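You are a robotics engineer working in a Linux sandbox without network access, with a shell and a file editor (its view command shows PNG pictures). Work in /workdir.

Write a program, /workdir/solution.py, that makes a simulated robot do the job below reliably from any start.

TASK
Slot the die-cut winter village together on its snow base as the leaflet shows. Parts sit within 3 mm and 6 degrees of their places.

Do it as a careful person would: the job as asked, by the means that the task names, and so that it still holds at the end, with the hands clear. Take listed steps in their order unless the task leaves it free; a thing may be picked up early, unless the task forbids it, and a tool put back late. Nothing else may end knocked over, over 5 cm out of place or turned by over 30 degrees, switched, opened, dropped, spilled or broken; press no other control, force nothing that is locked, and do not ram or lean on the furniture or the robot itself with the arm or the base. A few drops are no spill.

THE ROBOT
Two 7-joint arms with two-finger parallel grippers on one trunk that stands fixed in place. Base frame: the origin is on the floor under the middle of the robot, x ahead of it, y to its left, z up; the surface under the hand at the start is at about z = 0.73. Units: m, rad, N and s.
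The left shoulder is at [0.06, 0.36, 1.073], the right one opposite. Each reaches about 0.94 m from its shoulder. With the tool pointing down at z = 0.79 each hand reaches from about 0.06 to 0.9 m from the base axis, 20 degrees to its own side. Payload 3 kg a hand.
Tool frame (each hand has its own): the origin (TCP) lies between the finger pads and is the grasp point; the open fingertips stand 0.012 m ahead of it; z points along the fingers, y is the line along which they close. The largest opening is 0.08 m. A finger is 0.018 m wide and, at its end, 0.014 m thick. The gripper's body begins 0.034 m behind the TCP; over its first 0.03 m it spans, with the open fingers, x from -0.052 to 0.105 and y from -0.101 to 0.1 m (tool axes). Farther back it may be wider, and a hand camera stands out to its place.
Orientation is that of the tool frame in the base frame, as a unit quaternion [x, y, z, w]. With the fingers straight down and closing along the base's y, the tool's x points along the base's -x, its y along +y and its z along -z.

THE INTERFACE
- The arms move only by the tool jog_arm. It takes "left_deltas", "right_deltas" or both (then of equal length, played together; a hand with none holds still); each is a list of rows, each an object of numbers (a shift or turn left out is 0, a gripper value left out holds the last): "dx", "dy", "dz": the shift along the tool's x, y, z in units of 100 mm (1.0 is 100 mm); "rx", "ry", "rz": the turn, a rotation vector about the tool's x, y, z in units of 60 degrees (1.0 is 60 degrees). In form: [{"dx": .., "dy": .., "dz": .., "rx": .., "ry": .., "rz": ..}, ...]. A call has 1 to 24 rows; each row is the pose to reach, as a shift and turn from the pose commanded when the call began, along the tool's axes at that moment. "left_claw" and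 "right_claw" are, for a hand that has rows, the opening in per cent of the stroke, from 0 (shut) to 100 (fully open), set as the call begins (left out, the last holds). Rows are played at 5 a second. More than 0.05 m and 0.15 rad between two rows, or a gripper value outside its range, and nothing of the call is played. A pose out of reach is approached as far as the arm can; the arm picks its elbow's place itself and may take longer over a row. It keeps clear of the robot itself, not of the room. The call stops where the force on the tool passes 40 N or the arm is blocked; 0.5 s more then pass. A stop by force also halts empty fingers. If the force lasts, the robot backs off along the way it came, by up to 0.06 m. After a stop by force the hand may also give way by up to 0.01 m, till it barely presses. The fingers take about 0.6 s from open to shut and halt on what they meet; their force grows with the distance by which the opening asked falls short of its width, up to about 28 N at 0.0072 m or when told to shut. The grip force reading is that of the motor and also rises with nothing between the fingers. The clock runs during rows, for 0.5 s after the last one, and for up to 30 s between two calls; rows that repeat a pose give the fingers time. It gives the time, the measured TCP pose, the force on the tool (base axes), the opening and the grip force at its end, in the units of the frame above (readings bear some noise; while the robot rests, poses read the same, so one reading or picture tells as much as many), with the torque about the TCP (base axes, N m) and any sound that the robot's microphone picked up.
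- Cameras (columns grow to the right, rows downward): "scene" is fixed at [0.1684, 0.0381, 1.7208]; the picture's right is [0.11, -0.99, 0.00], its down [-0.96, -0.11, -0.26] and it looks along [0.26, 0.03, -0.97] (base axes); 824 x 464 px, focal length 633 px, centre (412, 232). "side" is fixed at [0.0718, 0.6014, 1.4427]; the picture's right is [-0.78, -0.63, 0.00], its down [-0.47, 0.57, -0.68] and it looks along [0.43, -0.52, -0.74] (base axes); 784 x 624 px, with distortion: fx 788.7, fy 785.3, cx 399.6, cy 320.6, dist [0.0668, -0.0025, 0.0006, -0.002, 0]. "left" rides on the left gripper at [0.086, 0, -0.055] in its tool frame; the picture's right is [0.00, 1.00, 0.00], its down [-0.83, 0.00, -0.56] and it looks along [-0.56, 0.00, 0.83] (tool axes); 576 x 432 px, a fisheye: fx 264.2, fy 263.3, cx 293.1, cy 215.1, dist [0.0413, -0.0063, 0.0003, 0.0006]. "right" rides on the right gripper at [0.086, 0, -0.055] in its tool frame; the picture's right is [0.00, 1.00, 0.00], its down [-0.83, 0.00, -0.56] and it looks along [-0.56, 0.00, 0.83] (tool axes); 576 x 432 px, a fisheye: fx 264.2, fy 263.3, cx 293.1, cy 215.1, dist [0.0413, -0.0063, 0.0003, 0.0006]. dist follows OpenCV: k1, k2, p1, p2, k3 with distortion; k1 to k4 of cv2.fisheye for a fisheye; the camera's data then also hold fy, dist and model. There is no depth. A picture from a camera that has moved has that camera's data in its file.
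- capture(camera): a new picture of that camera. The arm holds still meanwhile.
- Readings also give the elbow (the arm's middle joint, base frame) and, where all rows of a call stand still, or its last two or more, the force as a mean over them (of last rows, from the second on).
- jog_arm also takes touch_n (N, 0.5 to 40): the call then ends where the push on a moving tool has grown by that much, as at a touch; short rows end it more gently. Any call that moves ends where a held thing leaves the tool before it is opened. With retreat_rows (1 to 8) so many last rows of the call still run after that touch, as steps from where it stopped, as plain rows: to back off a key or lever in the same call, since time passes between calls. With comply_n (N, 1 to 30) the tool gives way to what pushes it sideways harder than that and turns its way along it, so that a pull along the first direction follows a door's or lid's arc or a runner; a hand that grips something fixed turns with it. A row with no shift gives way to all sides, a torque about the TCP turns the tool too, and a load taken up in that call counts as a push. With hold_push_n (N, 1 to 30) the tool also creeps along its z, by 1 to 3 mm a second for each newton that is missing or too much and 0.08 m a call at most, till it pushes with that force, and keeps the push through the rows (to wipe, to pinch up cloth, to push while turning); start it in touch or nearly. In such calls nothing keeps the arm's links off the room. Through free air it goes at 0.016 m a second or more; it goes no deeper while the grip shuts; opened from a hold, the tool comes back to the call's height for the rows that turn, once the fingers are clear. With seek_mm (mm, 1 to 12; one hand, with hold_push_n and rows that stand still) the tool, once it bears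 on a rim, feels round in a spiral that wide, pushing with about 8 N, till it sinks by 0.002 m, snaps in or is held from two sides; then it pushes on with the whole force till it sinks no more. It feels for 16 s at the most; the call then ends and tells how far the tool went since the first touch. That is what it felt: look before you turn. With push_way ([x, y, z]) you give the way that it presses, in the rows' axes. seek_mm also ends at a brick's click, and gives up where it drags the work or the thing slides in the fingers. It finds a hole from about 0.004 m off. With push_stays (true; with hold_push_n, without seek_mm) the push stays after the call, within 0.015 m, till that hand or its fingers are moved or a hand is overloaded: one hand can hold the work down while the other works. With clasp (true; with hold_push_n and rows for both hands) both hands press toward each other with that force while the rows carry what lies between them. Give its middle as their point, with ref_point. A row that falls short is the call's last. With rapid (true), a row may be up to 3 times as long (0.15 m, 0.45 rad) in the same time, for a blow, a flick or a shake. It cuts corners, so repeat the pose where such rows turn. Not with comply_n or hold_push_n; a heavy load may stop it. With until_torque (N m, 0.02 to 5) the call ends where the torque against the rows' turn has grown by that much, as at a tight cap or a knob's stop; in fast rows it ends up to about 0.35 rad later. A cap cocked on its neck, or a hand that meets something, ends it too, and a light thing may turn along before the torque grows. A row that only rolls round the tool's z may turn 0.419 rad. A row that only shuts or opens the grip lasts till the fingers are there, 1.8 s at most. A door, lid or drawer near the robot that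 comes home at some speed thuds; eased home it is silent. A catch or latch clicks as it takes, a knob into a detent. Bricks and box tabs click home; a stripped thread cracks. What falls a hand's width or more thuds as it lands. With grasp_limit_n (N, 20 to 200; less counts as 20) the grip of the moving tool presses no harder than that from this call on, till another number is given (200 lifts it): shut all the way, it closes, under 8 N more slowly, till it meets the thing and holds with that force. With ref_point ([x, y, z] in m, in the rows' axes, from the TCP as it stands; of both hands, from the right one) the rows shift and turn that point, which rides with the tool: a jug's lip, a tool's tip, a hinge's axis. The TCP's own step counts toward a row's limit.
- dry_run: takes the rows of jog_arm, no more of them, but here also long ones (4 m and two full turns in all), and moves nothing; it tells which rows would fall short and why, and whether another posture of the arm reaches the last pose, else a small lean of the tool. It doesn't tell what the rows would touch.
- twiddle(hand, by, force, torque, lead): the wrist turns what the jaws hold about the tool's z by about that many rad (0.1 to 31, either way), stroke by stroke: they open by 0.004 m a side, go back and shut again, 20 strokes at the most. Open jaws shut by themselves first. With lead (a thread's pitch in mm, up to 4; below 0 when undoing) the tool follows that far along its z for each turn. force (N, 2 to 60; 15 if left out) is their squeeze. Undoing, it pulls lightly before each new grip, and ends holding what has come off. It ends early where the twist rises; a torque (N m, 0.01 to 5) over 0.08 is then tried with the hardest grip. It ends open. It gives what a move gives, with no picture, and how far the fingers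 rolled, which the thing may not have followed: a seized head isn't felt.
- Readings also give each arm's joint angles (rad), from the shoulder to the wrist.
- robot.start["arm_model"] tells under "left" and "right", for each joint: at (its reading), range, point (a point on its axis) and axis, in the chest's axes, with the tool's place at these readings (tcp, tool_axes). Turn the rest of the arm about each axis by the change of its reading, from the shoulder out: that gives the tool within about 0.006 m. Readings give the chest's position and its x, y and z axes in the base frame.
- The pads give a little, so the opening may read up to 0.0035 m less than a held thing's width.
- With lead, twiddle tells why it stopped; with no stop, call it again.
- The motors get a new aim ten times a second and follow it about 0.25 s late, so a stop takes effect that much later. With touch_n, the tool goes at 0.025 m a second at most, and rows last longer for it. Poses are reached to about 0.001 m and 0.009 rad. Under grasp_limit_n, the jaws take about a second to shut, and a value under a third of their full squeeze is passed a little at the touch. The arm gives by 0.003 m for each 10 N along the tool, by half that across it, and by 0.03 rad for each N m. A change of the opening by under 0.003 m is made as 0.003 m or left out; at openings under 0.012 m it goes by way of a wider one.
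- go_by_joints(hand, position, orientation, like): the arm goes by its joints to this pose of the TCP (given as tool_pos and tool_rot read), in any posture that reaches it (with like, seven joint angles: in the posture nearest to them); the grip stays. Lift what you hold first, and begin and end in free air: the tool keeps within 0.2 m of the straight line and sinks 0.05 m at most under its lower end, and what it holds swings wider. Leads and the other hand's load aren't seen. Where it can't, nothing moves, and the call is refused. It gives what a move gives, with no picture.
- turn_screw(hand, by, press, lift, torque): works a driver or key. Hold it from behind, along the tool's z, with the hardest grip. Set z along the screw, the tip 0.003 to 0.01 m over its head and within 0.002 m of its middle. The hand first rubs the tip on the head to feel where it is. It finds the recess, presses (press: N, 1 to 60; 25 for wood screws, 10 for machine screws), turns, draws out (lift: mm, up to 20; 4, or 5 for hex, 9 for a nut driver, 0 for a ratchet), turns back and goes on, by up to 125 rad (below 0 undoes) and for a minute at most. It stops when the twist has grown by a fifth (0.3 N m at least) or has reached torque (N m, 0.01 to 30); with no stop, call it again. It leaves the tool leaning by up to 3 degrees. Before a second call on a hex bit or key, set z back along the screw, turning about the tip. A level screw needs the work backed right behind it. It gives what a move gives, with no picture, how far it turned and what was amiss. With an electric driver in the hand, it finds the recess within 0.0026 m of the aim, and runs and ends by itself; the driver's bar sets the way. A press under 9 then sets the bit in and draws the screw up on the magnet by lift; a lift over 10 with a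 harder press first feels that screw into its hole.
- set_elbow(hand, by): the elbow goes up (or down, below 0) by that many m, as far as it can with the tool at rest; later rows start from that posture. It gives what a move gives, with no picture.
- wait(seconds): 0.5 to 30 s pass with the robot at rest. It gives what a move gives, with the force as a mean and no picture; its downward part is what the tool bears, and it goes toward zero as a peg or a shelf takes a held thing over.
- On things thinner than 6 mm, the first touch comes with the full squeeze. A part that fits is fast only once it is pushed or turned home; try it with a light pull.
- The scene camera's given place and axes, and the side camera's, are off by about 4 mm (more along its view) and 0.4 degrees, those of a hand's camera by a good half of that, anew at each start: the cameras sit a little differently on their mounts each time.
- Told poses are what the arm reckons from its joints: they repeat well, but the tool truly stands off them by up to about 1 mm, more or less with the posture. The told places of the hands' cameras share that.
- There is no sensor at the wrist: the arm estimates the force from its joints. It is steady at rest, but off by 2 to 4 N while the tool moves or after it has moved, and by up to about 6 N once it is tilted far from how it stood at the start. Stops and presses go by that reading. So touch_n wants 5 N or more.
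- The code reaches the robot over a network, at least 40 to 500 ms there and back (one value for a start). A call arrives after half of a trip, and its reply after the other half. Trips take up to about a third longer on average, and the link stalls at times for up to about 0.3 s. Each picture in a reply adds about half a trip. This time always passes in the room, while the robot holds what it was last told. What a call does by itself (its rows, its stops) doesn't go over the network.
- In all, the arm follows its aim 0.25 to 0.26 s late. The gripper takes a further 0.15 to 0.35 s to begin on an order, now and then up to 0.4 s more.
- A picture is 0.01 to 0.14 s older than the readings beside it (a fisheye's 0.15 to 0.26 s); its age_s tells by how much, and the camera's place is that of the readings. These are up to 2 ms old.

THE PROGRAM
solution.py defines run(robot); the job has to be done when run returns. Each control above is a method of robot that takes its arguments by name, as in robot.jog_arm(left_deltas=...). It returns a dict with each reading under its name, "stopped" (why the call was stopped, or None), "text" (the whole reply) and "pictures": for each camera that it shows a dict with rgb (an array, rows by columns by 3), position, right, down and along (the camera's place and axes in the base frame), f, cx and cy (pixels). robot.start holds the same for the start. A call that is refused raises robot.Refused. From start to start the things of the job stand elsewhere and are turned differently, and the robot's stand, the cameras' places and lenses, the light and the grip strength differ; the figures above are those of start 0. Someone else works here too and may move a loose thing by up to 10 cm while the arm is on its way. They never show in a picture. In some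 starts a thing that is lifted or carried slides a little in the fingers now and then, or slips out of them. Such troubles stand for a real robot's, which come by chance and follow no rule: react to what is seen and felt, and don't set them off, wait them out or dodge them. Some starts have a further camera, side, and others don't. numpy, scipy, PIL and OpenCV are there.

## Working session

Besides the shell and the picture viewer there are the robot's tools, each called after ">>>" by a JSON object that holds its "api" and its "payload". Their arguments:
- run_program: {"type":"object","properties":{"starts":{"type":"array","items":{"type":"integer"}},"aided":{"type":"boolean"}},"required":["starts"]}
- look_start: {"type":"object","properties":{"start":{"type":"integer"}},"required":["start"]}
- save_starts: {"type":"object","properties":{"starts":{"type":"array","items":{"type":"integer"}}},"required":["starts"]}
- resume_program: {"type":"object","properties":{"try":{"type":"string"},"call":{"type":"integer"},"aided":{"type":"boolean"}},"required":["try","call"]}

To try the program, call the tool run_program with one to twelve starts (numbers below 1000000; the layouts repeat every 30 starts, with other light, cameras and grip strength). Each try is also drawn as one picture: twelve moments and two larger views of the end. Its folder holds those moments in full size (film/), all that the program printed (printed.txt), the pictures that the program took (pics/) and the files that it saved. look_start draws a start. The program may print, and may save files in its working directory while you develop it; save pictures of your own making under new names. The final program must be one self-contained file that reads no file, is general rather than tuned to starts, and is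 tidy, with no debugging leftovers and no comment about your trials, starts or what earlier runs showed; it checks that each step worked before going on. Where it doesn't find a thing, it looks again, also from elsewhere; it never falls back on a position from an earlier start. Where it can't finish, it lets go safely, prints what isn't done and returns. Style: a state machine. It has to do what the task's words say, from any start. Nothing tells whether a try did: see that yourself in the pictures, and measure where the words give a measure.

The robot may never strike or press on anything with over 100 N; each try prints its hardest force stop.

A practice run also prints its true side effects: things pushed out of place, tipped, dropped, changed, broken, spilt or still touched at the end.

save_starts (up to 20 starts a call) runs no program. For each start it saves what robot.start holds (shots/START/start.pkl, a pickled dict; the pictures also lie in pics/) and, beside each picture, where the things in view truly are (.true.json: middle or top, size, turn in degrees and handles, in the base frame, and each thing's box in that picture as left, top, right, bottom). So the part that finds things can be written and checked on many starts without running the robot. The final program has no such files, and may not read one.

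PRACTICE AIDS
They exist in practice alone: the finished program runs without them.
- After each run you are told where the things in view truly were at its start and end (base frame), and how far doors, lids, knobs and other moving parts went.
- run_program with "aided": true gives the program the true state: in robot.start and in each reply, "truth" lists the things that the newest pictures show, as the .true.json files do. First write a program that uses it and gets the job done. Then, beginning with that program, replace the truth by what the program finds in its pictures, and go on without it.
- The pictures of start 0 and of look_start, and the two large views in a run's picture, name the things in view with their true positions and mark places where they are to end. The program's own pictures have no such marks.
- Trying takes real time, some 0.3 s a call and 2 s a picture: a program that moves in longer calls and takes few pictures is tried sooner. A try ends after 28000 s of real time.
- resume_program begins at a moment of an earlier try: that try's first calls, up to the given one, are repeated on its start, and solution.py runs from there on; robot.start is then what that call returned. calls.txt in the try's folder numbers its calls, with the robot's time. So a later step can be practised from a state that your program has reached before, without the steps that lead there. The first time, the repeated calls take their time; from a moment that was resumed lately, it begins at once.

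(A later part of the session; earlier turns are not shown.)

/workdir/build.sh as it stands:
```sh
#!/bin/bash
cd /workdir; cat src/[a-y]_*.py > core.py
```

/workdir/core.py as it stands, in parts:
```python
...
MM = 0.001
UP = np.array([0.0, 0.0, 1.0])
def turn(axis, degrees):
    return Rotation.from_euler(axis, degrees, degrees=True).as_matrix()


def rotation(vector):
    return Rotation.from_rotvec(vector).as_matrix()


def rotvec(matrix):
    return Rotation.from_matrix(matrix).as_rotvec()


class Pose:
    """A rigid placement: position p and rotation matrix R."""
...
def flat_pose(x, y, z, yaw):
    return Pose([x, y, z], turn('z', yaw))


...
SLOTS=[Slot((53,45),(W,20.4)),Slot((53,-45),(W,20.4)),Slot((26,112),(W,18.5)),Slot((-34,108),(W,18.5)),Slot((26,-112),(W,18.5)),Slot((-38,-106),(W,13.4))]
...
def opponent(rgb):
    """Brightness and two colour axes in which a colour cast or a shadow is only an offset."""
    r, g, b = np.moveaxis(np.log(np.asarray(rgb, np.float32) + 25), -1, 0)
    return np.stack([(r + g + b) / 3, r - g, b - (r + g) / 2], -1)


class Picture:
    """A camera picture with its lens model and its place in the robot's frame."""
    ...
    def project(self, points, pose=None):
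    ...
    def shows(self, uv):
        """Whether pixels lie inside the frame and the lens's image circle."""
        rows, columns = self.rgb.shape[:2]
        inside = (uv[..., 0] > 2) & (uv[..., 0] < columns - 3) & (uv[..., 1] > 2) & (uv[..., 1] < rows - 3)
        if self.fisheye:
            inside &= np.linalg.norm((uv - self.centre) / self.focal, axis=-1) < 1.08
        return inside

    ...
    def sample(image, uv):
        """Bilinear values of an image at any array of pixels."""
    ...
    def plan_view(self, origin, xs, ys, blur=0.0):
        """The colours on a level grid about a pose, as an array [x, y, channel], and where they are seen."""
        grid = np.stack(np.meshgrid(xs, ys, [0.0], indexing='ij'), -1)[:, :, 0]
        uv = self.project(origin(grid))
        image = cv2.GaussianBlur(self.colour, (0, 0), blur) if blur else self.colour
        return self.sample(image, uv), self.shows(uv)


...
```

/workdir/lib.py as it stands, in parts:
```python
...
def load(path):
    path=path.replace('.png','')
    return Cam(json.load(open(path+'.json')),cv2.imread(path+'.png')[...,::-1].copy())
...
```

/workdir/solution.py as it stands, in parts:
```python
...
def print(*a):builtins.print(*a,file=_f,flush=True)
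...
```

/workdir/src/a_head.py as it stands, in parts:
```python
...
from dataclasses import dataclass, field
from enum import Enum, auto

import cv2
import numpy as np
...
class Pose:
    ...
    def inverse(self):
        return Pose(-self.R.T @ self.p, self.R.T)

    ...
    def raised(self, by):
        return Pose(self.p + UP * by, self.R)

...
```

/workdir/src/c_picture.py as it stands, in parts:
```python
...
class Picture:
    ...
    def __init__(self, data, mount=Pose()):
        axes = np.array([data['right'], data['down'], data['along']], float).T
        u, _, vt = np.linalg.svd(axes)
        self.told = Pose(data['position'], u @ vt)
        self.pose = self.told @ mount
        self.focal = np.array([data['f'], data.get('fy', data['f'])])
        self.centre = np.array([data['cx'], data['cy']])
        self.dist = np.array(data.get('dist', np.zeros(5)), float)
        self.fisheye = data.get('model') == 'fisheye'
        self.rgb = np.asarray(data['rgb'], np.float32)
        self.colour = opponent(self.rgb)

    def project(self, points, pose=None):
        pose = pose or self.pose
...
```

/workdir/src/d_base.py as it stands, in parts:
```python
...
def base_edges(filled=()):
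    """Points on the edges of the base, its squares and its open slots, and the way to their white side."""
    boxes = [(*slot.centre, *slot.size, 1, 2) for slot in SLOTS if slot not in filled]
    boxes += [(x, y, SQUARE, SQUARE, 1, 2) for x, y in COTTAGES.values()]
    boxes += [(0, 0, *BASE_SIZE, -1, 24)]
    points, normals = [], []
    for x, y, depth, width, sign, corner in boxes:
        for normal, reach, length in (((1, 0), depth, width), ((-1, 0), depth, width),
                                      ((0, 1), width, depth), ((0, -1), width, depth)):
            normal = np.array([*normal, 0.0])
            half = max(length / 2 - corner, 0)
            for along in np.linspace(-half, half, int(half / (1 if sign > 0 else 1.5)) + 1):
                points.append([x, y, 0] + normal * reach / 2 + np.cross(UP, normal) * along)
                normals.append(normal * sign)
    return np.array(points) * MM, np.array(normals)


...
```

View /workdir/v/a.png

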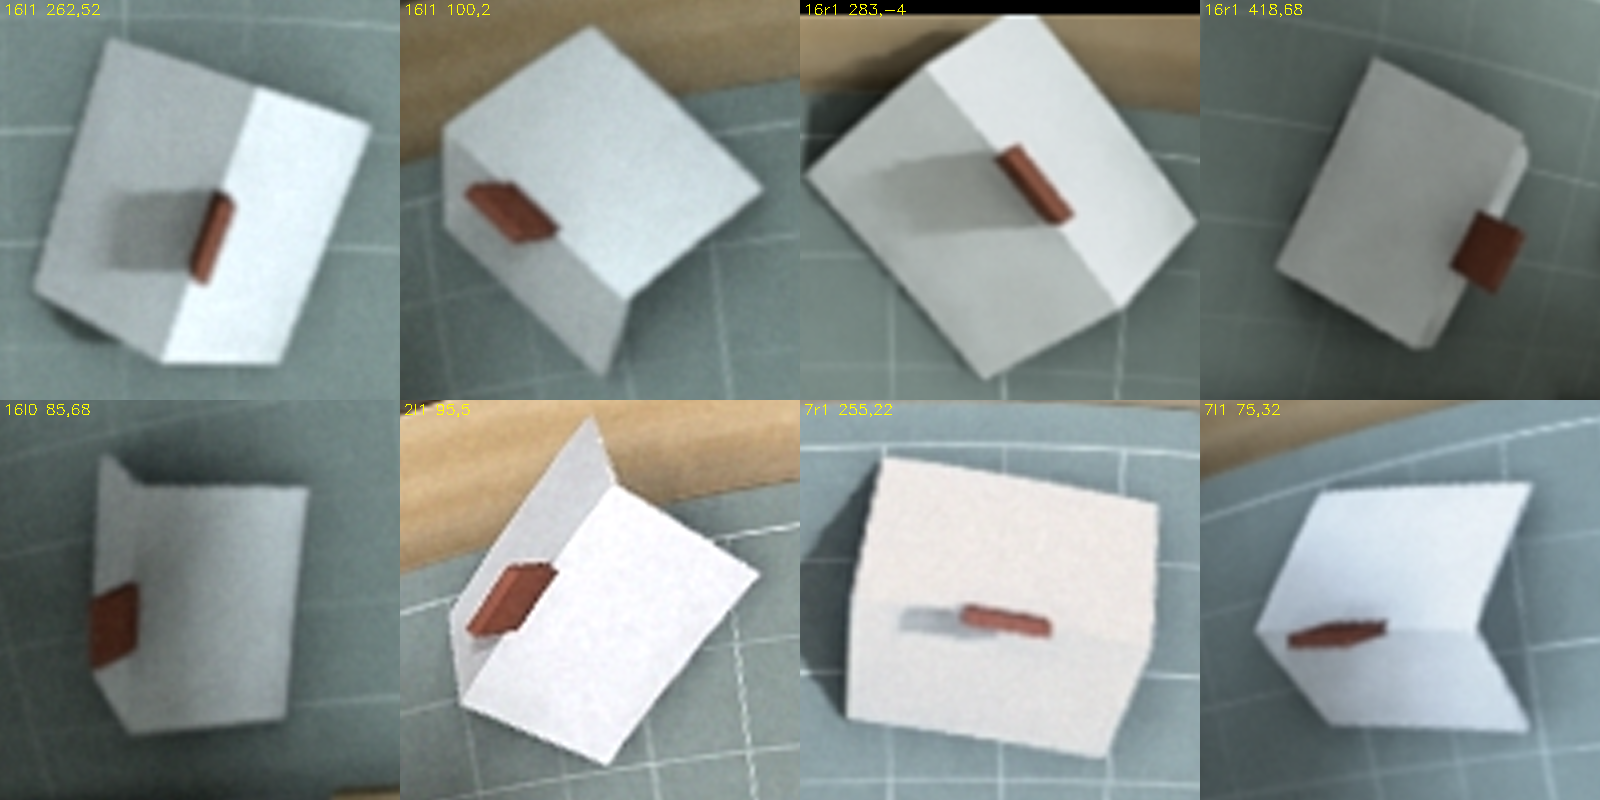

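```bash
cd /workdir; cat > t_roof1.py <<'E'
from core import *
import pickle
cal=pickle.load(open('cal007.pkl','rb'))
L=pickle.load(open(f'runs/007_start16/log.pkl','rb'))
def pic(side,k):
    l=[l for l in L if l['side']==side and l['tag']=='front'][k];mp,mR,bp,bR=cal[16,side];return Picture(l['pic'],Pose(mp,mR))
# name: (along sign, across sign, kind)
A=[(pic('left',1),(262,52),{(-1,-1,'e'):(108,38),(1,-1,'e'):(33,290),(-1,0,'r'):(257,88),(1,0,'r'):(162,362),(-1,1,'e'):(372,125),(1,1,'e'):(279,364),(1,1,'t'):(207,285),(1,-1,'t'):(192,280),(-1,1,'t'):(236,203)}),
(pic('right',1),(418,68),{(-1,-1,'e'):(175,57),(1,-1,'e'):(75,268),(-1,0,'r'):(323,133),(1,0,'r'):(218,349),(-1,-1,'b'):(281,211),(1,-1,'b'):(251,266),(-1,1,'t'):(325,233),(1,1,'t'):(295,294)}),
(pic('left',0),(85,68),{(-1,1,'e'):(308,87),(1,1,'e'):(286,318),(-1,0,'r'):(142,85),(1,0,'r'):(130,335),(-1,-1,'e'):(103,53),(-1,1,'b'):(138,181),(1,1,'b'):(136,250),(1,-1,'t'):(90,268)})]
B=[(pic('left',1),(100,2),{(-1,1,'e'):(190,24),(1,1,'e'):(364,187),(-1,0,'r'):(42,130),(1,0,'r'):(229,301),(-1,-1,'e'):(44,226),(1,-1,'e'):(204,377),(-1,1,'b'):(113,182),(1,1,'b'):(160,231),(-1,-1,'t'):(65,196),(1,-1,'t'):(114,244)}),
(pic('right',1),(283,-4),{(1,1,'e'):(398,222),(-1,0,'r'):(128,69),(1,0,'r'):(322,307),(-1,-1,'e'):(4,175),(1,-1,'e'):(185,380),(-1,1,'t'):(219,143),(1,1,'t'):(275,213)})]
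def f(x):
    l,w,ze,zr,cl,cw,zb,zt=x[:8];r=[]
    for V,(px,py,a) in zip((A,B),x[8:].reshape(2,3)):
        for p,o,pts in V:
            for (i,j,k),uv in pts.items():
                q=dict(e=(i*l,j*w,ze),r=(i*l,0,zr),b=(i*cl,j*cw,zb),t=(i*cl,j*cw,zt))[k]
                r+=list(p.project(flat_pose(px*MM,py*MM,0,a)(np.array(q)*MM))-(np.array(o)+np.array(uv)/4))
    return np.array(r)
r=least_squares(f,[27,28,747,772,7,1.5,772,784,400,0,-20,350,-150,40],loss='soft_l1');print(r.x.round(1),np.abs(r.fun).mean())
E
python t_roof1.py
```

```text
[  29.    29.2  748.7  775.2    7.9    1.5  775.1  789.   406.5   -3.3
  -16.7  351.7 -147.1   41.2] 0.35440442197468736
```

```bash
cd /workdir
cat > t_ik.py <<'E'
from core import *
import pickle
S=pickle.load(open('shots/0/start.pkl','rb'))
DOWN=turn('y',180)
class Kin:
    def __init__(s,side):
        m=S['arm_model'][side];s.side=1 if side=='left' else -1
        s.at=np.array(m['at']);s.rng=np.array(m['range']);s.pt=np.array(m['point'])+S['chest position'];s.ax=np.array(m['axis']);s.ax/=np.linalg.norm(s.ax,axis=1)[:,None]
        s.tool=Pose(np.array(m['tcp'])+S['chest position'],np.array(m['tool_axes']).T)
    def fk(s,q):
        T=Pose();pts=[]
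        for r,p in zip(rotation(s.ax*(q-s.at)[:,None]),s.pt):
            pts.append(T(p));T=T@Pose(p-r@p,r)
        return T@s.tool,np.array(pts)
    def ik(s,goal,q0=None):
        def f(q):
            T,P=s.fk(q)
            m=np.minimum(q-s.rng[:,0],s.rng[:,1]-q)
            n=np.cross(UP,goal.p-P[0]);n/=np.linalg.norm(n)
            out=(P[3]-P[0])@n*s.side
            return np.concatenate([(T.p-goal.p)*100,rotvec(T.R.T@goal.R)*30,np.maximum(.45-m,0)*1,[(out-.06)*1.0],(q-s.at)*.01])
        r=least_squares(f,s.at if q0 is None else q0,bounds=s.rng.T)
        T,P=s.fk(r.x)
        return r.x,np.linalg.norm(T.p-goal.p),P[3],np.minimum(r.x-s.rng[:,0],s.rng[:,1]-r.x).min()
if __name__=='__main__':
  for side,sg in(('left',1),('right',-1)):
    K=Kin(side)
    for p in([.35,.41,.79],[.35,.32,.92],[.35,.32,.79],[.35,.2,.79],[.25,.3,.79],[.25,.15,.79],[.25,0,.79],[.48,.05,.8],[.48,-.2,.8],[.66,-.2,.8],[.71,.36,.85],[.4,.55,1.05]):
        for yaw in(0,-90):
            q,e,el,m=K.ik(Pose([p[0],p[1]*sg,p[2]],turn('z',yaw*sg)@DOWN))
            if side=='left' or p[0]==.25:print(side,p,yaw,q.round(2),round(e*1e3,1),el.round(2),round(m,2))
E
python t_ik.py
```

```text
left [0.35, 0.41, 0.79] 0 [ 1.12  0.29 -0.96  2.89  1.25  0.25 -1.06] 0.1 [0.18 0.27 1.36] 0.14
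left [0.35, 0.41, 0.79] -90 [-1.65  0.4   1.11  2.88 -1.37  0.37 -0.79] 0.1 [0.12 0.52 1.35] 0.16
left [0.35, 0.32, 0.92] 0 [-0.44 -0.65  0.75  3.    0.65  0.76 -0.31] 0.1 [-0.05  0.25  1.36] 0.03
left [0.35, 0.32, 0.92] -90 [ 1.03 -0.93 -1.12  2.96 -1.01  1.02 -0.74] 0.1 [0.   0.6  1.29] 0.08
left [0.35, 0.32, 0.79] 0 [-1.34  0.4   1.11  2.88 -1.37  0.36  1.09] 0.1 [0.17 0.5  1.35] 0.16
left [0.35, 0.32, 0.79] -90 [-1.34  0.4   1.11  2.88 -1.37  0.36 -0.48] 0.1 [0.17 0.5  1.35] 0.16
left [0.35, 0.2, 0.79] 0 [-0.83  0.43  1.03  2.79 -1.25  0.38  1.39] 0.1 [0.23 0.44 1.34] 0.25
left [0.35, 0.2, 0.79] -90 [-0.83  0.43  1.03  2.79 -1.25  0.38 -0.18] 0.1 [0.23 0.44 1.34] 0.25
left [0.25, 0.3, 0.79] 0 [ 0.1   0.2   0.46  2.85  2.47 -0.14 -1.92] 0.1 [0.19 0.31 1.37] 0.19
left [0.25, 0.3, 0.79] -90 [ 0.51  0.2  -0.46  2.85 -2.47 -0.14  0.96] 0.1 [0.2  0.33 1.37] 0.19
left [0.25, 0.15, 0.79] 0 [-0.36  0.23  0.87  2.93 -1.21  0.18  1.7 ] 0.1 [0.2  0.34 1.37] 0.11
left [0.25, 0.15, 0.79] -90 [-0.67  0.39  1.12  2.9  -1.4   0.35  0.24] 0.1 [0.23 0.4  1.35] 0.13
left [0.25, 0, 0.79] 0 [ 0.32  0.35  0.61  2.63 -0.75  0.3   1.63] 0.0 [0.21 0.26 1.35] 0.41
left [0.25, 0, 0.79] -90 [ 0.29  0.36  0.64  2.63 -0.78  0.31  0.08] 0.0 [0.21 0.26 1.35] 0.41
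left [0.48, 0.05, 0.8] 0 [ 0.21  0.47  0.38  2.29 -0.4   0.44  0.92] 0.0 [0.26 0.29 1.32] 0.74
left [0.48, 0.05, 0.8] -90 [ 0.2   0.47  0.39  2.29 -0.41  0.45 -0.65] 0.0 [0.26 0.29 1.32] 0.74
left [0.48, -0.2, 0.8] 0 [ 0.62  0.87  0.37  1.55 -0.39  0.8   1.14] 0.0 [0.28 0.17 1.22] 0.86
left [0.48, -0.2, 0.8] -90 [ 0.62  0.87  0.37  1.55 -0.39  0.8  -0.42] 0.0 [0.28 0.17 1.22] 0.86
left [0.66, -0.2, 0.8] 0 [ 0.75  1.41  0.    0.47 -0.    1.24  0.75] 11.4 [0.3  0.14 1.04] 0.32
left [0.66, -0.2, 0.8] -90 [ 0.75  1.41 -0.    0.47  0.    1.24 -0.82] 11.4 [0.3  0.14 1.04] 0.32
left [0.71, 0.36, 0.85] 0 [-0.37  0.64  0.4   1.81 -0.34  0.76  0.21] 0.0 [0.3  0.42 1.28] 1.09
left [0.71, 0.36, 0.85] -90 [-0.37  0.64  0.4   1.81 -0.34  0.76 -1.36] 0.0 [0.3  0.42 1.28] 1.09
left [0.4, 0.55, 1.05] 0 [-0.11 -0.5  -0.38  2.59 -0.21  1.02 -0.34] 0.0 [-0.03  0.38  1.39] 0.44
left [0.4, 0.55, 1.05] -90 [-0.11 -0.5  -0.38  2.59 -0.21  1.03 -1.91] 0.0 [-0.03  0.38  1.39] 0.44
right [0.25, 0.3, 0.79] 0 [ 0.57  0.13 -0.67  3.02 -1.83 -0.09  1.73] 0.1 [ 0.18 -0.35  1.38] 0.02
right [0.25, 0.3, 0.79] -90 [ 0.52  0.2  -0.46  2.85 -2.47 -0.14  0.96] 0.1 [ 0.2  -0.33  1.37] 0.19
right [0.25, 0.15, 0.79] 0 [-0.37  0.23  0.87  2.93 -1.21  0.18  1.7 ] 0.1 [ 0.2  -0.34  1.37] 0.11
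right [0.25, 0.15, 0.79] -90 [-0.67  0.39  1.13  2.9  -1.4   0.35  0.24] 0.1 [ 0.23 -0.4   1.35] 0.13
right [0.25, 0, 0.79] 0 [ 0.32  0.35  0.62  2.63 -0.75  0.3   1.63] 0.0 [ 0.21 -0.26  1.35] 0.41
right [0.25, 0, 0.79] -90 [ 0.29  0.36  0.64  2.63 -0.78  0.31  0.08] 0.0 [ 0.21 -0.26  1.35] 0.41
```

```bash
cd /workdir; cat > src/b_kit.py <<'E'

# ---------------------------------------------------------------- the kit, in millimetres
# The base's frame has x toward the backdrop, y to the left and its origin on the middle of its top.
# A piece's frame has x across the board, y along it and its origin on the middle of its standing edge.

BASE_SIZE = (130, 280)
SQUARE = 36.2
COTTAGES = {'red': (4, 48), 'blue': (4, -48)}
BOARD = 3.0
TAB_DEPTH = 8.5
RACK_DROP = 2.2     # from the base's top down to a rack's top
MAT_DROP = 10.3     # from the base's top down to the mat

MAT, SNOW, NEUTRAL = (120, 140, 140), (235, 235, 240), (160, 160, 145)
RED, BLUE, GREEN, TEAL = (175, 45, 40), (45, 105, 175), (28, 85, 40), (35, 140, 125)
WHITE, GLASS, DOOR, GOLD = (210, 215, 215), (200, 175, 80), (65, 48, 30), (195, 165, 40)
NIGHT, MOON, HAT, BRICK = (54, 44, 108), (220, 218, 165), (22, 24, 28), (130, 62, 48)


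def box(half, bottom, top, at=0.0):
    return [(at - half, bottom), (at + half, bottom), (at + half, top), (at - half, top)]


def oval(half, height, middle):
    t = np.linspace(0, 2 * np.pi, 48, endpoint=False)
    return np.stack([half * np.cos(t), middle + height * np.sin(t)], 1)


def mirrored(right_half):
    return [*right_half, *[(-u, h) for u, h in right_half[::-1]]]


def wave(half, middle, swing, period, phase=1):
    u = np.linspace(-half, half, 101)
    return np.stack([u, middle + phase * swing * np.cos(2 * np.pi * u / period)], 1)


def garland(middle, swing, period):
    line = wave(22, middle, swing, period)
    return np.concatenate([line + (0, 1.2), line[::-1] - (0, 1.2)]), WHITE


def window(at, half, bottom, top):
    return [(box(half, bottom, top, at), WHITE), (box(half - 1, bottom + 1, top - 1, at), GLASS)]


@dataclass(eq=False)
class Kind:
    """A kind of piece: its outline, its print and how it is held."""
    name: str
    outline: list
    colour: tuple
    print: list
    grip: tuple             # the TCP's place along and up the piece
    lean: float = 0.0       # the hand's lean toward its camera, in the board's plane
    sunk: float = 0.0       # how far its standing edge lies under the top of its rack
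    half: float = field(init=False)
    height: float = field(init=False)

    def __post_init__(self):
        self.half, self.height = np.max(self.outline, 0)


def gable(name, colour):
    doors = [(box(7, 0, 21.4), WHITE), (box(5.6, 0, 19.3), DOOR)]
    windows = window(0, 5, 30.4, 41.6) + window(15.5, 4.2, 10.4, 22.8) + window(-15.5, 4.2, 10.4, 22.8)
    return Kind(name, mirrored([(24, 0), (24, 34), (0, 56)]), colour, doors + windows, grip=(2, 58), lean=18)


def side(name, colour):
    windows = window(9.6, 5.6, 9.6, 23.8) + window(-9.6, 5.6, 9.6, 23.8)
    return Kind(name, box(20.5, 0, 32), colour, windows, grip=(9, 30))


FIR_TIERS = [(22, 0), (12, 20), (17.5, 20), (7.5, 40), (13, 40)]
BACKDROP = Kind('backdrop', [(75, 0), *oval(75, 46, 46)[:25], (-75, 0)], NIGHT,
                [(oval(10.1, 10.1, 73.7), MOON), ([*wave(75, 20.7, 6.5, 87), (75, 0), (-75, 0)], WHITE)],
                grip=(0, 86))
SNOWMAN = Kind('snowman', mirrored([(8, 0), (12, 5), (13, 11), (12, 17), (6.5, 22.5), (9, 28), (9, 33), (7, 37.5),
                                    (9, 38), (9, 39.5), (6, 39.5), (6, 47.5)]), WHITE,
               [(box(9, 37.7, 48), HAT), (box(7, 21.2, 24.4), RED), (box(1, 32, 33.6, 3), HAT),
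                (box(1, 32, 33.6, -3), HAT), *[(box(0.8, h - 0.8, h + 0.8), HAT) for h in (6.6, 11.6, 16.6)]],
               grip=(0, 45))
SIDES = {'red': side('red side', RED), 'blue': side('blue side', BLUE)}
GABLES = {'red': gable('red gable', RED), 'blue': gable('blue gable', BLUE)}
FORKED = Kind('forked fir half', mirrored([*FIR_TIERS, (5.5, 56), (3, 56), (1.6, 53), (1.6, 29)]), GREEN,
              [garland(2.8, 0.7, 7.3), garland(22.8, 0.7, 7.6), garland(42.4, 0.7, 11.3)], grip=(0, 52))
STARRED = Kind('starred fir half', mirrored([(1.6, 29), (1.6, 0), *FIR_TIERS, (2.7, 65.3), (5.7, 71), (0, 78)]), TEAL,
               [garland(2.5, 1, 8.5), garland(22.1, 1, 8.5), garland(42.1, 1, 8.3), (box(6, 65.3, 78), GOLD)],
               grip=(0, 72), sunk=TAB_DEPTH)
ROOF = Kind('roof', box(29, 0, 41.5), WHITE, [], grip=(0, 42))
BOARDS = (BACKDROP, SNOWMAN, *SIDES.values(), *GABLES.values(), FORKED, STARRED)

ROOF_SPAN, RIDGE, CHIMNEY = 29.2, 27.7, 8.0
ROOF_SEAT = 30.0    # height of a seated roof's eaves over the base


@dataclass(eq=False)
class Place:
    """Where a piece belongs on the base, with the slots (offset along it, length) that take its tabs."""
    kind: Kind
    x: float
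    y: float
    crosswise: bool = False
    slots: tuple = ()
    z: float = 0.0

    @property
    def pose(self):
        return flat_pose(self.x * MM, self.y * MM, self.z * MM, 90 if self.crosswise else 0)


FIRS = ((26, 112), (26, -112), (-34, 108))
STEPS = (
    [Place(BACKDROP, 53, 0, slots=((45, 20.4), (-45, 20.4))), Place(SNOWMAN, -38, -106, slots=((0, 13.4),))],
    [Place(SIDES[c], x, y + d, True, ((0, 24.4),)) for c, (x, y) in COTTAGES.items() for d in (22.5, -22.5)],
    [Place(GABLES[c], x + d, y, False, ((0, 24.4),)) for d in (22.5, -22.5) for c, (x, y) in COTTAGES.items()],
    [Place(ROOF, x, y, True, z=ROOF_SEAT) for x, y in COTTAGES.values()],
    [Place(FORKED, x, y, slots=((0, 18.5),)) for x, y in FIRS],
    [Place(STARRED, x, y, True) for x, y in FIRS],
)
PLACES = [place for step in STEPS for place in step]

E
python - <<'E'
import re
s=open('/workdir/src/d_base.py').read()
s=s.replace("""    boxes = [(*slot.centre, *slot.size, 1, 2) for slot in SLOTS if slot not in filled]
""","""    boxes = [(p.x + at, p.y, length, 3.15, 1, 2) if p.crosswise else (p.x, p.y + at, 3.15, length, 1, 2)
             for p in PLACES if p not in filled for at, length in p.slots]
""")
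open('/workdir/src/d_base.py','w').write(s)
s=open('/workdir/src/a_head.py').read()
s=s.replace("from enum import Enum, auto\n","from enum import Enum, auto\nfrom functools import lru_cache\n")
open('/workdir/src/a_head.py','w').write(s)
E
cat > src/e_pieces.py <<'E'

# ---------------------------------------------------------------- finding the pieces

@lru_cache(maxsize=None)
def template(kind, step):
    """A piece's face on a grid [along, up]: the two axes, the colours and each colour channel's weight.

    A band round the outline counts with its hue only, since the brightness of what lies behind is unknown.
    """
    fine, band = 4, 3
    reach = math.ceil((kind.half + band) / step) * step
    us, hs = np.arange(-reach, reach + step / 2, step), np.arange(1, kind.height + band, step)
    size = (int(2 * reach * fine) + 1, int((kind.height + band) * fine) + 1)

    def fill(image, polygon, colour):
        corners = (np.array(polygon, float) + (reach, 0))[:, ::-1] * fine * 16
        return cv2.fillPoly(image, [np.round(corners).astype(np.int32)], colour, shift=4)

    inside = fill(np.zeros(size, np.uint8), kind.outline, 1)
    drawing = np.full((*size, 3), kind.colour, np.float32)
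    for polygon, colour in kind.print:
        fill(drawing, polygon, colour)
    drawing[inside == 0] = NEUTRAL
    colours = opponent(cv2.GaussianBlur(drawing, (0, 0), fine * max(0.6, 0.55 * step)))
    core = cv2.distanceTransform(inside, cv2.DIST_L2, 3) > fine * 0.8
    near = cv2.distanceTransform(1 - inside, cv2.DIST_L2, 3) < fine * band
    weights = np.stack([core, near, near], -1).astype(np.float32)
    at = np.ix_(np.round((us + reach) * fine).astype(int), np.round(hs * fine).astype(int))
    return us, hs, colours[at], weights[at]


def standardised(colours, weights):
    """Weighted colours less their mean, scaled to length one: the dot product of two is their correlation."""
    axes = tuple(range(colours.ndim - 1))
    mean = (colours * weights).sum(axes) / (weights.sum(axes) + 1e-9)
    values = (colours - mean) * np.sqrt(weights)
    return values / (np.linalg.norm(values) + 1e-9)


def search_racks(picture, base, kinds):
    """Pieces that stand upright and parallel to the base's long side: a list of (score, kind, pose)."""
    step = 2
    rack = base.raised(-RACK_DROP * MM)
    eye = rack.inverse()(picture.pose.p)
    xs = np.arange(-0.26, 0.18, 1.5 * MM)
    xs = xs[np.abs(xs - eye[0]) > 0.22 * eye[2]]
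    ys = eye[1] + np.arange(-0.26, 0.26, step * MM)
    levels = [picture.plan_view(rack.raised(h * MM), xs, ys, blur=0.8) for h in range(1, 96, step)]
    volume = np.stack([view for view, _ in levels], 2)
    seen = np.stack([shown for _, shown in levels], 2)
    found = []
    for kind in kinds:
        _, _, colours, weights = template(kind, step)
        skip = round(kind.sunk / step)
        colours, weights = colours[:, skip:], weights[:, skip:]
        width, rows = weights.shape[:2]
        count = len(ys) - width + 1
        part = volume[:, :, :rows]

        def correlate(values, kernel):
            products = values.reshape(len(xs) * len(ys), -1) @ kernel.reshape(width, -1).T
            products = products.reshape(len(xs), len(ys), width)
            return sum(products[:, k:k + count, k] for k in range(width))

        spread = correlate(part * part, weights)
        for channel in range(3):
            spread -= correlate(part[..., channel], weights[..., channel]) ** 2 / weights[..., channel].sum()
        score = correlate(part, standardised(colours, weights) * np.sqrt(weights))
        score /= np.sqrt(np.maximum(spread, 0) + 0.004 * weights.sum())
        shown = seen[:, :, :rows].all(2)
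        score *= shown[:, :count] & shown[:, width - 1:]
        for i, j in np.argwhere((score > 0.45) & (score == maximum_filter(score, (15, 15)))):
            across = xs[i] + np.sign(xs[i] - eye[0]) * BOARD / 2 * MM
            found.append((float(score[i, j]), kind, rack @ Pose([across, ys[j + width // 2], -kind.sunk * MM])))
    return found


def hidden(points, eye, standing):
    """Which points cannot be seen from `eye` because one of the (kind, pose) pairs stands in the way."""
    blocked = np.zeros(len(points), bool)
    for kind, pose in standing:
        local, start = pose.inverse()(points) / MM, pose.inverse()(eye) / MM
        depth = ROOF_SPAN + 2 if kind is ROOF else BOARD / 2 + 0.5
        top = RIDGE if kind is ROOF else kind.height
        ray = local - start + 1e-9
        low, high = np.array([-depth, -kind.half - 1, 0]), np.array([depth, kind.half + 1, top + 1])
        a, b = (low - start) / ray, (high - start) / ray
        enter, leave = np.minimum(a, b).max(1), np.maximum(a, b).min(1)
        blocked |= (enter < leave) & (enter < 1) & (leave > 0)
    return blocked


def fit_piece(picture, kind, pose, free, standing=(), above=0.0):
    """Aligns a piece's print with a picture: (score, pose, share of the face that is in view).

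    `free` lists what may change, of the turns about (0 to 2) and shifts along (3 to 5) the piece's axes.
    """
    def moved(pose, x):
        change = np.zeros(6)
        change[list(free)] = x
        return pose @ Pose(change[3:] * MM, rotation(change[:3] / max(kind.half, kind.height)))

    score, share = 0.0, 0.0
    for step in (2, 1):
        us, hs, colours, weights = template(kind, step)
        facing = np.sign(pose.inverse()(picture.pose.p)[0])
        points = np.stack(np.meshgrid([facing * BOARD / 2], us, hs, indexing='ij'), -1).reshape(-1, 3) * MM
        colours, weights = colours.reshape(-1, 3), weights.reshape(-1, 3)
        wanted = (weights[:, 1] > 0) & (points[:, 2] > above * MM)
        use = wanted & picture.shows(picture.project(pose(points))) & ~hidden(pose(points), picture.pose.p, standing)
        share = use.sum() / wanted.sum()
        if share < 0.15:
            return 0.0, pose, share
        points, weights = points[use], weights[use]
        goal = standardised(colours[use], weights).ravel()
        image = cv2.GaussianBlur(picture.colour, (0, 0), 1.2) if step > 1 else picture.colour

        def look(pose):
            return standardised(picture.sample(image, picture.project(pose(points))), weights).ravel()

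        for _ in range(12):
            now = look(pose)
            slopes = np.stack([(look(moved(pose, d)) - look(moved(pose, -d))) / (0.6 * step)
                               for d in np.eye(len(free)) * 0.3 * step], 1)
            normal = slopes.T @ slopes + 1e-5 * np.eye(len(free))
            x = np.linalg.solve(normal, slopes.T @ (goal / max(now @ goal, 0.5) - now))
            pose = moved(pose, x / max(1, np.abs(x).max() / step))
            if np.abs(x).max() < 0.02:
                break
        score = float(look(pose) @ goal)
    return score, pose, share

E
./build.sh; cat > t_parts.py <<'E'
from core import *
import pickle,time
cal=pickle.load(open('cal007.pkl','rb'))
NAME={'night sky backdrop':BACKDROP,'red cottage side':SIDES['red'],'blue cottage side':SIDES['blue'],'red cottage gable':GABLES['red'],'blue cottage gable':GABLES['blue'],'green forked fir half':FORKED,'teal starred fir half':STARRED,'board snowman':SNOWMAN}
if __name__=='__main__':
  E={}
  for s in (1,2,4,7,10,16,18,27,29):
    L=pickle.load(open(f'runs/007_start{s}/log.pkl','rb'))
    b=[t for t in L[0]['truth'] if 'backdrop' in t['name']][0]['centre'];tb=np.array([b[0]-.075,b[1]-.262,0])
    for l in L:
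        if l['tag'].endswith('look'):
            k=NAME[l['tag'][:-5]];mp,mR,bp,bR=cal[s,l['side']]
            p=Picture(l['pic'],Pose(mp,mR));c=l['cmd'][0]
            g=Pose([c[0]+.002,c[1]-.002,.7578-(RACK_DROP+k.sunk)*MM])
            sc,q,sh=fit_piece(p,k,g,(2,3,4),above=k.sunk)
            E.setdefault(k.name,[]).append([*((q.p-c)[:2]*1e3),q.yaw,sc])
  for k,v in E.items():
    v=np.array(v);print(k.ljust(18),len(v),'mean',v.mean(0).round(2),'sd',v.std(0).round(2),'min',v[:,3].min().round(2))
E
time python t_parts.py
```

```text
backdrop           9 mean [-0.44  0.19  0.1   0.96] sd [0.61 0.53 0.12 0.  ] min 0.95
blue gable         18 mean [-0.19  0.21  0.12  0.94] sd [0.58 0.68 0.15 0.01] min 0.92
starred fir half   27 mean [0.02 0.11 0.25 0.91] sd [0.56 0.84 0.19 0.01] min 0.87
red gable          18 mean [-0.18  0.11  0.22  0.91] sd [0.75 0.78 0.18 0.08] min 0.57
forked fir half    27 mean [-0.03  0.09  0.08  0.85] sd [0.59 0.78 0.18 0.02] min 0.79
red side           18 mean [0.01 0.11 0.02 0.92] sd [0.6  0.65 0.21 0.01] min 0.89
blue side          18 mean [ 0.07 -0.01  0.07  0.93] sd [0.67 0.69 0.17 0.02] min 0.88
snowman            9 mean [ 0.09 -0.   -0.27  0.89] sd [0.49 0.94 0.29 0.02] min 0.86
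real	0m2.556s
user	0m2.392s
sys	0m0.256s
```

```bash
cd /workdir; cat > t_sweep.py <<'E'
from core import *
import pickle,time
from t_parts import NAME,cal
TR={};FA={}
for s in (1,2,4,7,10,16,18,27,29):
    L=pickle.load(open(f'runs/007_start{s}/log.pkl','rb'))
    T={}
    for l in L[:12]:
        for t in l['truth']:T[t['name'],round(t['centre'][0],2),round(t['centre'][1],2)]=t['centre']
    got=set();t0=time.time();n=0
    for l in L:
        if l['tag'] in('front',):
            mp,mR,bp,bR=cal[s,l['side']];n+=1
            p=Picture(l['pic'],Pose(mp,mR))
            for sc,k,q in search_racks(p,flat_pose(*bp,0),BOARDS):
                s2,q2,sh=fit_piece(p,k,q,(3,4),above=k.sunk)
                m=[key for key,c in T.items() if np.linalg.norm(q2.p[:2]-c[:2])<.004 and NAME[key[0]] is k]
                near=[key for key,c in T.items() if np.linalg.norm(q2.p[:2]-c[:2])<.03]
                if m:TR.setdefault(k.name,[]).append((sc,s2));got.add(m[0])
                else:FA.setdefault(k.name,[]).append((sc,s2,bool(near)))
    print(s,len(got),len(T),round((time.time()-t0)/n,1),[k for k in T if k not in got])
for k in TR:
    a=np.array(TR[k]);f=np.array(FA.get(k,[(0,0,0)]));
    print(k.ljust(17),len(a),np.percentile(a[:,0],[0,20,50]).round(2),np.percentile(a[:,1],[0,20,50]).round(2),'| false',len(f),'near',np.sort(f[f[:,2]>0,1])[-3:].round(2),'far',np.sort(f[f[:,2]==0,1])[-3:].round(2))
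E
time python t_sweep.py
```

```text
1 11 16 1.0 [('red cottage side', 0.35, 0.31), ('red cottage side', 0.35, -0.32), ('blue cottage side', 0.35, 0.22), ('blue cottage side', 0.35, -0.19), ('board snowman', 0.35, -0.26)]
2 11 16 0.9 [('red cottage side', 0.45, 0.31), ('red cottage side', 0.45, -0.32), ('blue cottage side', 0.45, 0.22), ('blue cottage side', 0.45, -0.19), ('board snowman', 0.45, -0.26)]
4 11 16 0.8 [('red cottage side', 0.35, 0.31), ('red cottage side', 0.35, -0.32), ('blue cottage side', 0.35, 0.22), ('blue cottage side', 0.35, -0.19), ('board snowman', 0.35, -0.26)]
7 11 16 0.9 [('red cottage side', 0.5, 0.21), ('red cottage side', 0.5, -0.42), ('blue cottage side', 0.5, 0.12), ('blue cottage side', 0.5, -0.29), ('board snowman', 0.5, -0.36)]
10 11 16 0.9 [('red cottage side', 0.45, 0.26), ('red cottage side', 0.45, -0.37), ('blue cottage side', 0.45, 0.17), ('blue cottage side', 0.45, -0.24), ('board snowman', 0.45, -0.31)]
16 11 16 0.9 [('red cottage side', 0.4, 0.21), ('red cottage side', 0.4, -0.42), ('blue cottage side', 0.4, 0.12), ('blue cottage side', 0.4, -0.29), ('board snowman', 0.4, -0.36)]
18 11 16 0.9 [('red cottage side', 0.35, 0.26), ('red cottage side', 0.35, -0.37), ('blue cottage side', 0.35, 0.17), ('blue cottage side', 0.35, -0.24), ('board snowman', 0.35, -0.31)]
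27 11 16 0.8 [('red cottage side', 0.45, 0.41), ('red cottage side', 0.45, -0.22), ('blue cottage side', 0.45, 0.32), ('blue cottage side', 0.45, -0.09), ('board snowman', 0.45, -0.16)]
29 11 16 0.9 [('red cottage side', 0.5, 0.36), ('red cottage side', 0.5, -0.27), ('blue cottage side', 0.5, 0.27), ('blue cottage side', 0.5, -0.14), ('board snowman', 0.5, -0.21)]
backdrop          18 [0.61 0.64 0.81] [0.71 0.71 0.84] | false 10 near [] far [0.53 0.53 0.54]
red gable         36 [0.75 0.77 0.8 ] [0.77 0.82 0.85] | false 1 near [] far [0]
blue gable        36 [0.73 0.78 0.84] [0.8  0.83 0.89] | false 1 near [] far [0]
forked fir half   54 [0.65 0.71 0.77] [0.67 0.75 0.8 ] | false 23 near [0.53 0.54 0.54] far []
starred fir half  45 [0.69 0.82 0.84] [0.7  0.84 0.86] | false 30 near [0.54 0.55 0.55] far [0.55 0.55 0.56]
real	0m32.593s
user	0m43.854s
sys	0m0.831s
```

```bash
cd /workdir; cat > src/f_roofs.py <<'E'

def roof_score(picture, pose, around, outline=True):
    """How well a drawing of a roof at `pose` matches the picture in a window about the pose `around`.

    Without `outline` only the chimney and the panels beside it count.
    """
    reach = (0.044 if outline else 0.016)
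    corners = np.array([(x, y, z) for x in (-1, 1) for y in (-1, 1) for z in (0, 1)], float)
    window = picture.project(around(corners * (reach, reach, 0.02) + (0, 0, 0.005 if outline else 0.024)))
    low = np.maximum(np.floor(window.min(0)), 0).astype(int)
    high = np.minimum(np.ceil(window.max(0)), picture.rgb.shape[1::-1]).astype(int)
    if (high - low).min() < 8:
        return 0.0
    fine = 3
    drawing = np.full((*((high - low) * fine)[::-1], 3), MAT if outline else WHITE, np.uint8)

    def fill(points, colour):
        uv = (picture.project(pose(np.array(points, float) * MM)) - low + 0.5) * fine - 0.5
        cv2.fillConvexPoly(drawing, cv2.convexHull(np.round(uv * 16).astype(np.int32)), colour, shift=4)

    for span in (-ROOF_SPAN, ROOF_SPAN):
        fill([(x, y, z) for x, z in ((span, 1), (0, RIDGE)) for y in (-ROOF.half, ROOF.half)], WHITE)
    fill(corners * (BOARD / 2 - 0.2, CHIMNEY - 0.2, ROOF.height - RIDGE) + (0, 0, RIDGE), BRICK)
    drawing = cv2.resize(drawing, tuple(map(int, high - low)), interpolation=cv2.INTER_AREA)
    drawn = opponent(cv2.GaussianBlur(drawing, (0, 0), 0.9))
    pixels = np.stack(np.meshgrid(np.arange(low[0], high[0]), np.arange(low[1], high[1])), -1)
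    weights = picture.shows(pixels)[..., None] * np.array([1, 6, 3], np.float32)
    seen = picture.colour[low[1]:high[1], low[0]:high[0]]
    return float((standardised(drawn, weights) * standardised(seen, weights)).sum())


def fit_roof(picture, pose, outline=True):
    """Aligns a level roof with a picture: (score of the whole, score of the chimney, pose)."""
    def moved(x):
        return pose @ flat_pose(x[0] * MM, x[1] * MM, 0, x[2] * 3)

    def scores(x):
        return [roof_score(picture, moved(x), pose, whole) for whole in (outline, False)]

    fit = minimize(lambda x: -sum(scores(x)), np.zeros(3), method='Nelder-Mead',
                   options={'initial_simplex': np.vstack([np.zeros(3), np.eye(3) * 2]), 'xatol': 0.1, 'fatol': 0.01})
    return (*scores(fit.x), moved(fit.x))


def search_roofs(picture, base):
    """Roofs that stand on the mat or the table, found by their chimneys: a list of (score, kind, pose)."""
    step = 1.5 * MM
    floor = base.raised(-MAT_DROP * MM)
    xs, ys = np.arange(-0.42, 0.16, step), np.arange(-0.55, 0.55, step)
    view, seen = picture.plan_view(floor.raised((RIDGE + ROOF.height) / 2 * MM), xs, ys)
    view = cv2.GaussianBlur(view, (0, 0), 1.5) - cv2.GaussianBlur(view, (0, 0), 6)
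    reddish = np.minimum(view[..., 1] * 1.5, -view[..., 0]) * seen
    peaks = np.argwhere((reddish > 0.06) & (reddish == maximum_filter(reddish, 15)))
    found = []
    for i, j in sorted(peaks, key=lambda peak: -reddish[tuple(peak)])[:25]:
        spot = floor @ Pose([xs[i], ys[j], 0])
        if roof_score(picture, spot, spot) < 0.2:
            continue
        turns = [spot @ flat_pose(0, 0, 0, yaw) for yaw in range(0, 180, 15)]
        scores = [roof_score(picture, pose, spot) + roof_score(picture, pose, spot, False) for pose in turns]
        if max(scores) > 0.9:
            whole, chimney, pose = fit_roof(picture, turns[int(np.argmax(scores))])
            found.append((min(whole + 0.1, chimney), ROOF, pose))
    return found

E
./build.sh; cat > t_roof.py <<'E'
from core import *
import pickle,time
from t_parts import NAME,cal
for s in (1,2,4,5,7,10,16,18,27,29):
    L=pickle.load(open(f'runs/007_start{s}/log.pkl','rb'))
    F=[];t0=time.time()
    for l in L:
        if l['tag'] in('front',):
            mp,mR,bp,bR=cal[s,l['side']]
            p=Picture(l['pic'],Pose(mp,mR))
            F+=search_roofs(p,flat_pose(*bp,0))
    F.sort(key=lambda f:f[2].p[1])
    print(s,round((time.time()-t0)/4,1),' | '.join('%.2f %d %d %d'%(f[0],*(f[2].p[:2]*1e3).round(),f[2].yaw%180) for f in F))
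E
time python t_roof.py
```

```text
1 0.4 0.54 370 -48 9 | 0.77 369 -47 8 | 0.73 369 -45 8 | 0.61 268 -33 146
2 0.5 0.59 397 -53 41 | 0.62 399 -52 38 | 0.58 398 -52 40 | 0.56 737 30 171 | 0.48 736 35 15 | 0.54 734 41 161 | 0.63 375 262 25
4 0.4 0.66 291 -218 69 | 0.59 291 -217 65 | 0.55 292 274 73
5 0.5 0.56 287 -4 17 | 0.73 288 2 179 | 0.61 287 10 157 | 0.84 338 205 104 | 0.76 338 206 104 | 0.73 339 206 103
7 0.5 0.68 475 -171 171 | 0.67 476 -170 171 | 0.62 476 -168 172 | 0.74 435 -3 7 | 0.56 434 4 176
10 0.3 0.41 394 -362 131 | 0.55 379 318 163
16 0.6 0.56 351 -147 130 | 0.64 352 -147 130 | 0.64 351 -147 132 | 0.82 407 -4 73 | 0.76 406 -4 72 | 0.72 406 -4 72
18 0.5 0.59 318 -77 16 | 0.56 320 -77 15 | 0.69 318 -76 14 | 0.62 297 71 147 | 0.53 295 72 150 | 0.64 297 72 148
27 0.5 0.60 384 -155 55 | 0.61 383 -154 52 | 0.63 410 208 90 | 0.61 411 209 89
29 0.6 0.63 457 21 36 | 0.71 457 22 36 | 0.74 457 23 36 | 0.50 791 66 157 | 0.65 515 154 131 | 0.61 515 155 132 | 0.60 515 156 132
real	0m19.031s
user	0m19.947s
sys	0m2.196s
```

```bash
cd /workdir; python - <<'E'
s=open('src/f_roofs.py').read()
s=s.replace("drawn = opponent(cv2.GaussianBlur(drawing, (0, 0), 0.9))","drawn = cv2.GaussianBlur(opponent(cv2.GaussianBlur(drawing, (0, 0), 0.9)), (0, 0), 1.2)")
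s=s.replace("np.array([1, 6, 3], np.float32)","np.array([1, 6, 3] if outline else [0.1, 6, 2], np.float32)")
s=s.replace("seen = picture.colour[","seen = picture.smooth[")
s=s.replace("min(whole + 0.1, chimney), ROOF, pose","(whole, chimney), ROOF, pose")
open('src/f_roofs.py','w').write(s)
s=open('src/c_picture.py').read()
s=s.replace("        self.colour = opponent(self.rgb)\n","        self.colour = opponent(self.rgb)\n        self.smooth = cv2.GaussianBlur(self.colour, (0, 0), 1.2)\n")
open('src/c_picture.py','w').write(s)
s=open('src/e_pieces.py').read()
s=s.replace("image = cv2.GaussianBlur(picture.colour, (0, 0), 1.2) if step > 1 else picture.colour","image = picture.smooth if step > 1 else picture.colour")
open('src/e_pieces.py','w').write(s)
E
./build.sh; sed -i "s/'%.2f %d %d %d'%(f\[0\],/'%.2f,%.2f %d %d %d'%(*f[0],/" t_roof.py; python t_roof.py
```

```text
1 0.5 0.61,0.80 370 -48 10 | 0.68,0.94 369 -47 9 | 0.64,0.93 369 -45 8 | 0.51,0.73 268 -33 146 | 0.38,0.59 418 225 28
2 0.6 0.48,0.73 397 -53 41 | 0.54,0.68 398 -52 40 | 0.52,0.91 399 -51 39 | 0.47,0.86 738 31 1 | 0.41,0.88 736 35 23 | 0.51,0.86 734 41 163 | 0.38,0.75 373 254 35 | 0.54,0.92 375 262 29 | 0.32,0.59 447 306 6
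4 0.4 0.57,0.84 291 -218 69 | 0.49,0.91 290 -217 65 | 0.38,0.60 420 225 26 | 0.45,0.86 292 274 72
5 0.5 0.49,0.73 286 -4 17 | 0.66,0.85 288 2 1 | 0.52,0.70 287 9 159 | 0.77,0.93 338 205 106 | 0.65,0.93 338 206 105 | 0.84,0.90 339 206 103 | 0.41,0.59 419 323 26
7 0.6 0.71,0.88 475 -171 171 | 0.56,0.94 476 -170 171 | 0.50,0.60 476 -167 170 | 0.41,0.80 797 -27 179 | 0.45,0.80 795 -21 8 | 0.66,0.87 434 -3 8 | 0.51,0.67 434 3 160 | 0.34,0.58 569 127 30
10 0.3 0.31,0.68 394 -363 132 | 0.45,0.83 379 318 163
16 0.6 0.55,0.70 351 -147 131 | 0.53,0.79 352 -147 130 | 0.53,0.90 351 -146 132 | 0.72,0.95 407 -4 73 | 0.65,0.95 406 -4 71 | 0.79,0.90 406 -3 73 | 0.36,0.58 470 126 29
18 0.6 0.47,0.96 318 -77 15 | 0.45,0.86 320 -77 15 | 0.57,0.93 318 -76 14 | 0.52,0.74 297 71 147 | 0.42,0.84 295 72 150 | 0.54,0.78 297 72 149 | 0.39,0.58 419 173 25 | 0.43,0.61 426 193 48
27 0.5 0.50,0.78 384 -155 54 | 0.51,0.94 383 -154 53 | 0.52,0.90 410 208 91 | 0.50,0.86 411 210 88 | 0.35,0.59 519 324 25 | 0.42,0.62 526 343 68
29 0.7 0.52,0.80 457 21 36 | 0.61,0.90 457 22 36 | 0.65,0.95 457 23 36 | 0.46,0.89 792 66 161 | 0.60,0.89 515 154 130 | 0.56,0.79 515 155 133 | 0.51,0.91 516 156 131 | 0.40,0.58 570 276 23
```

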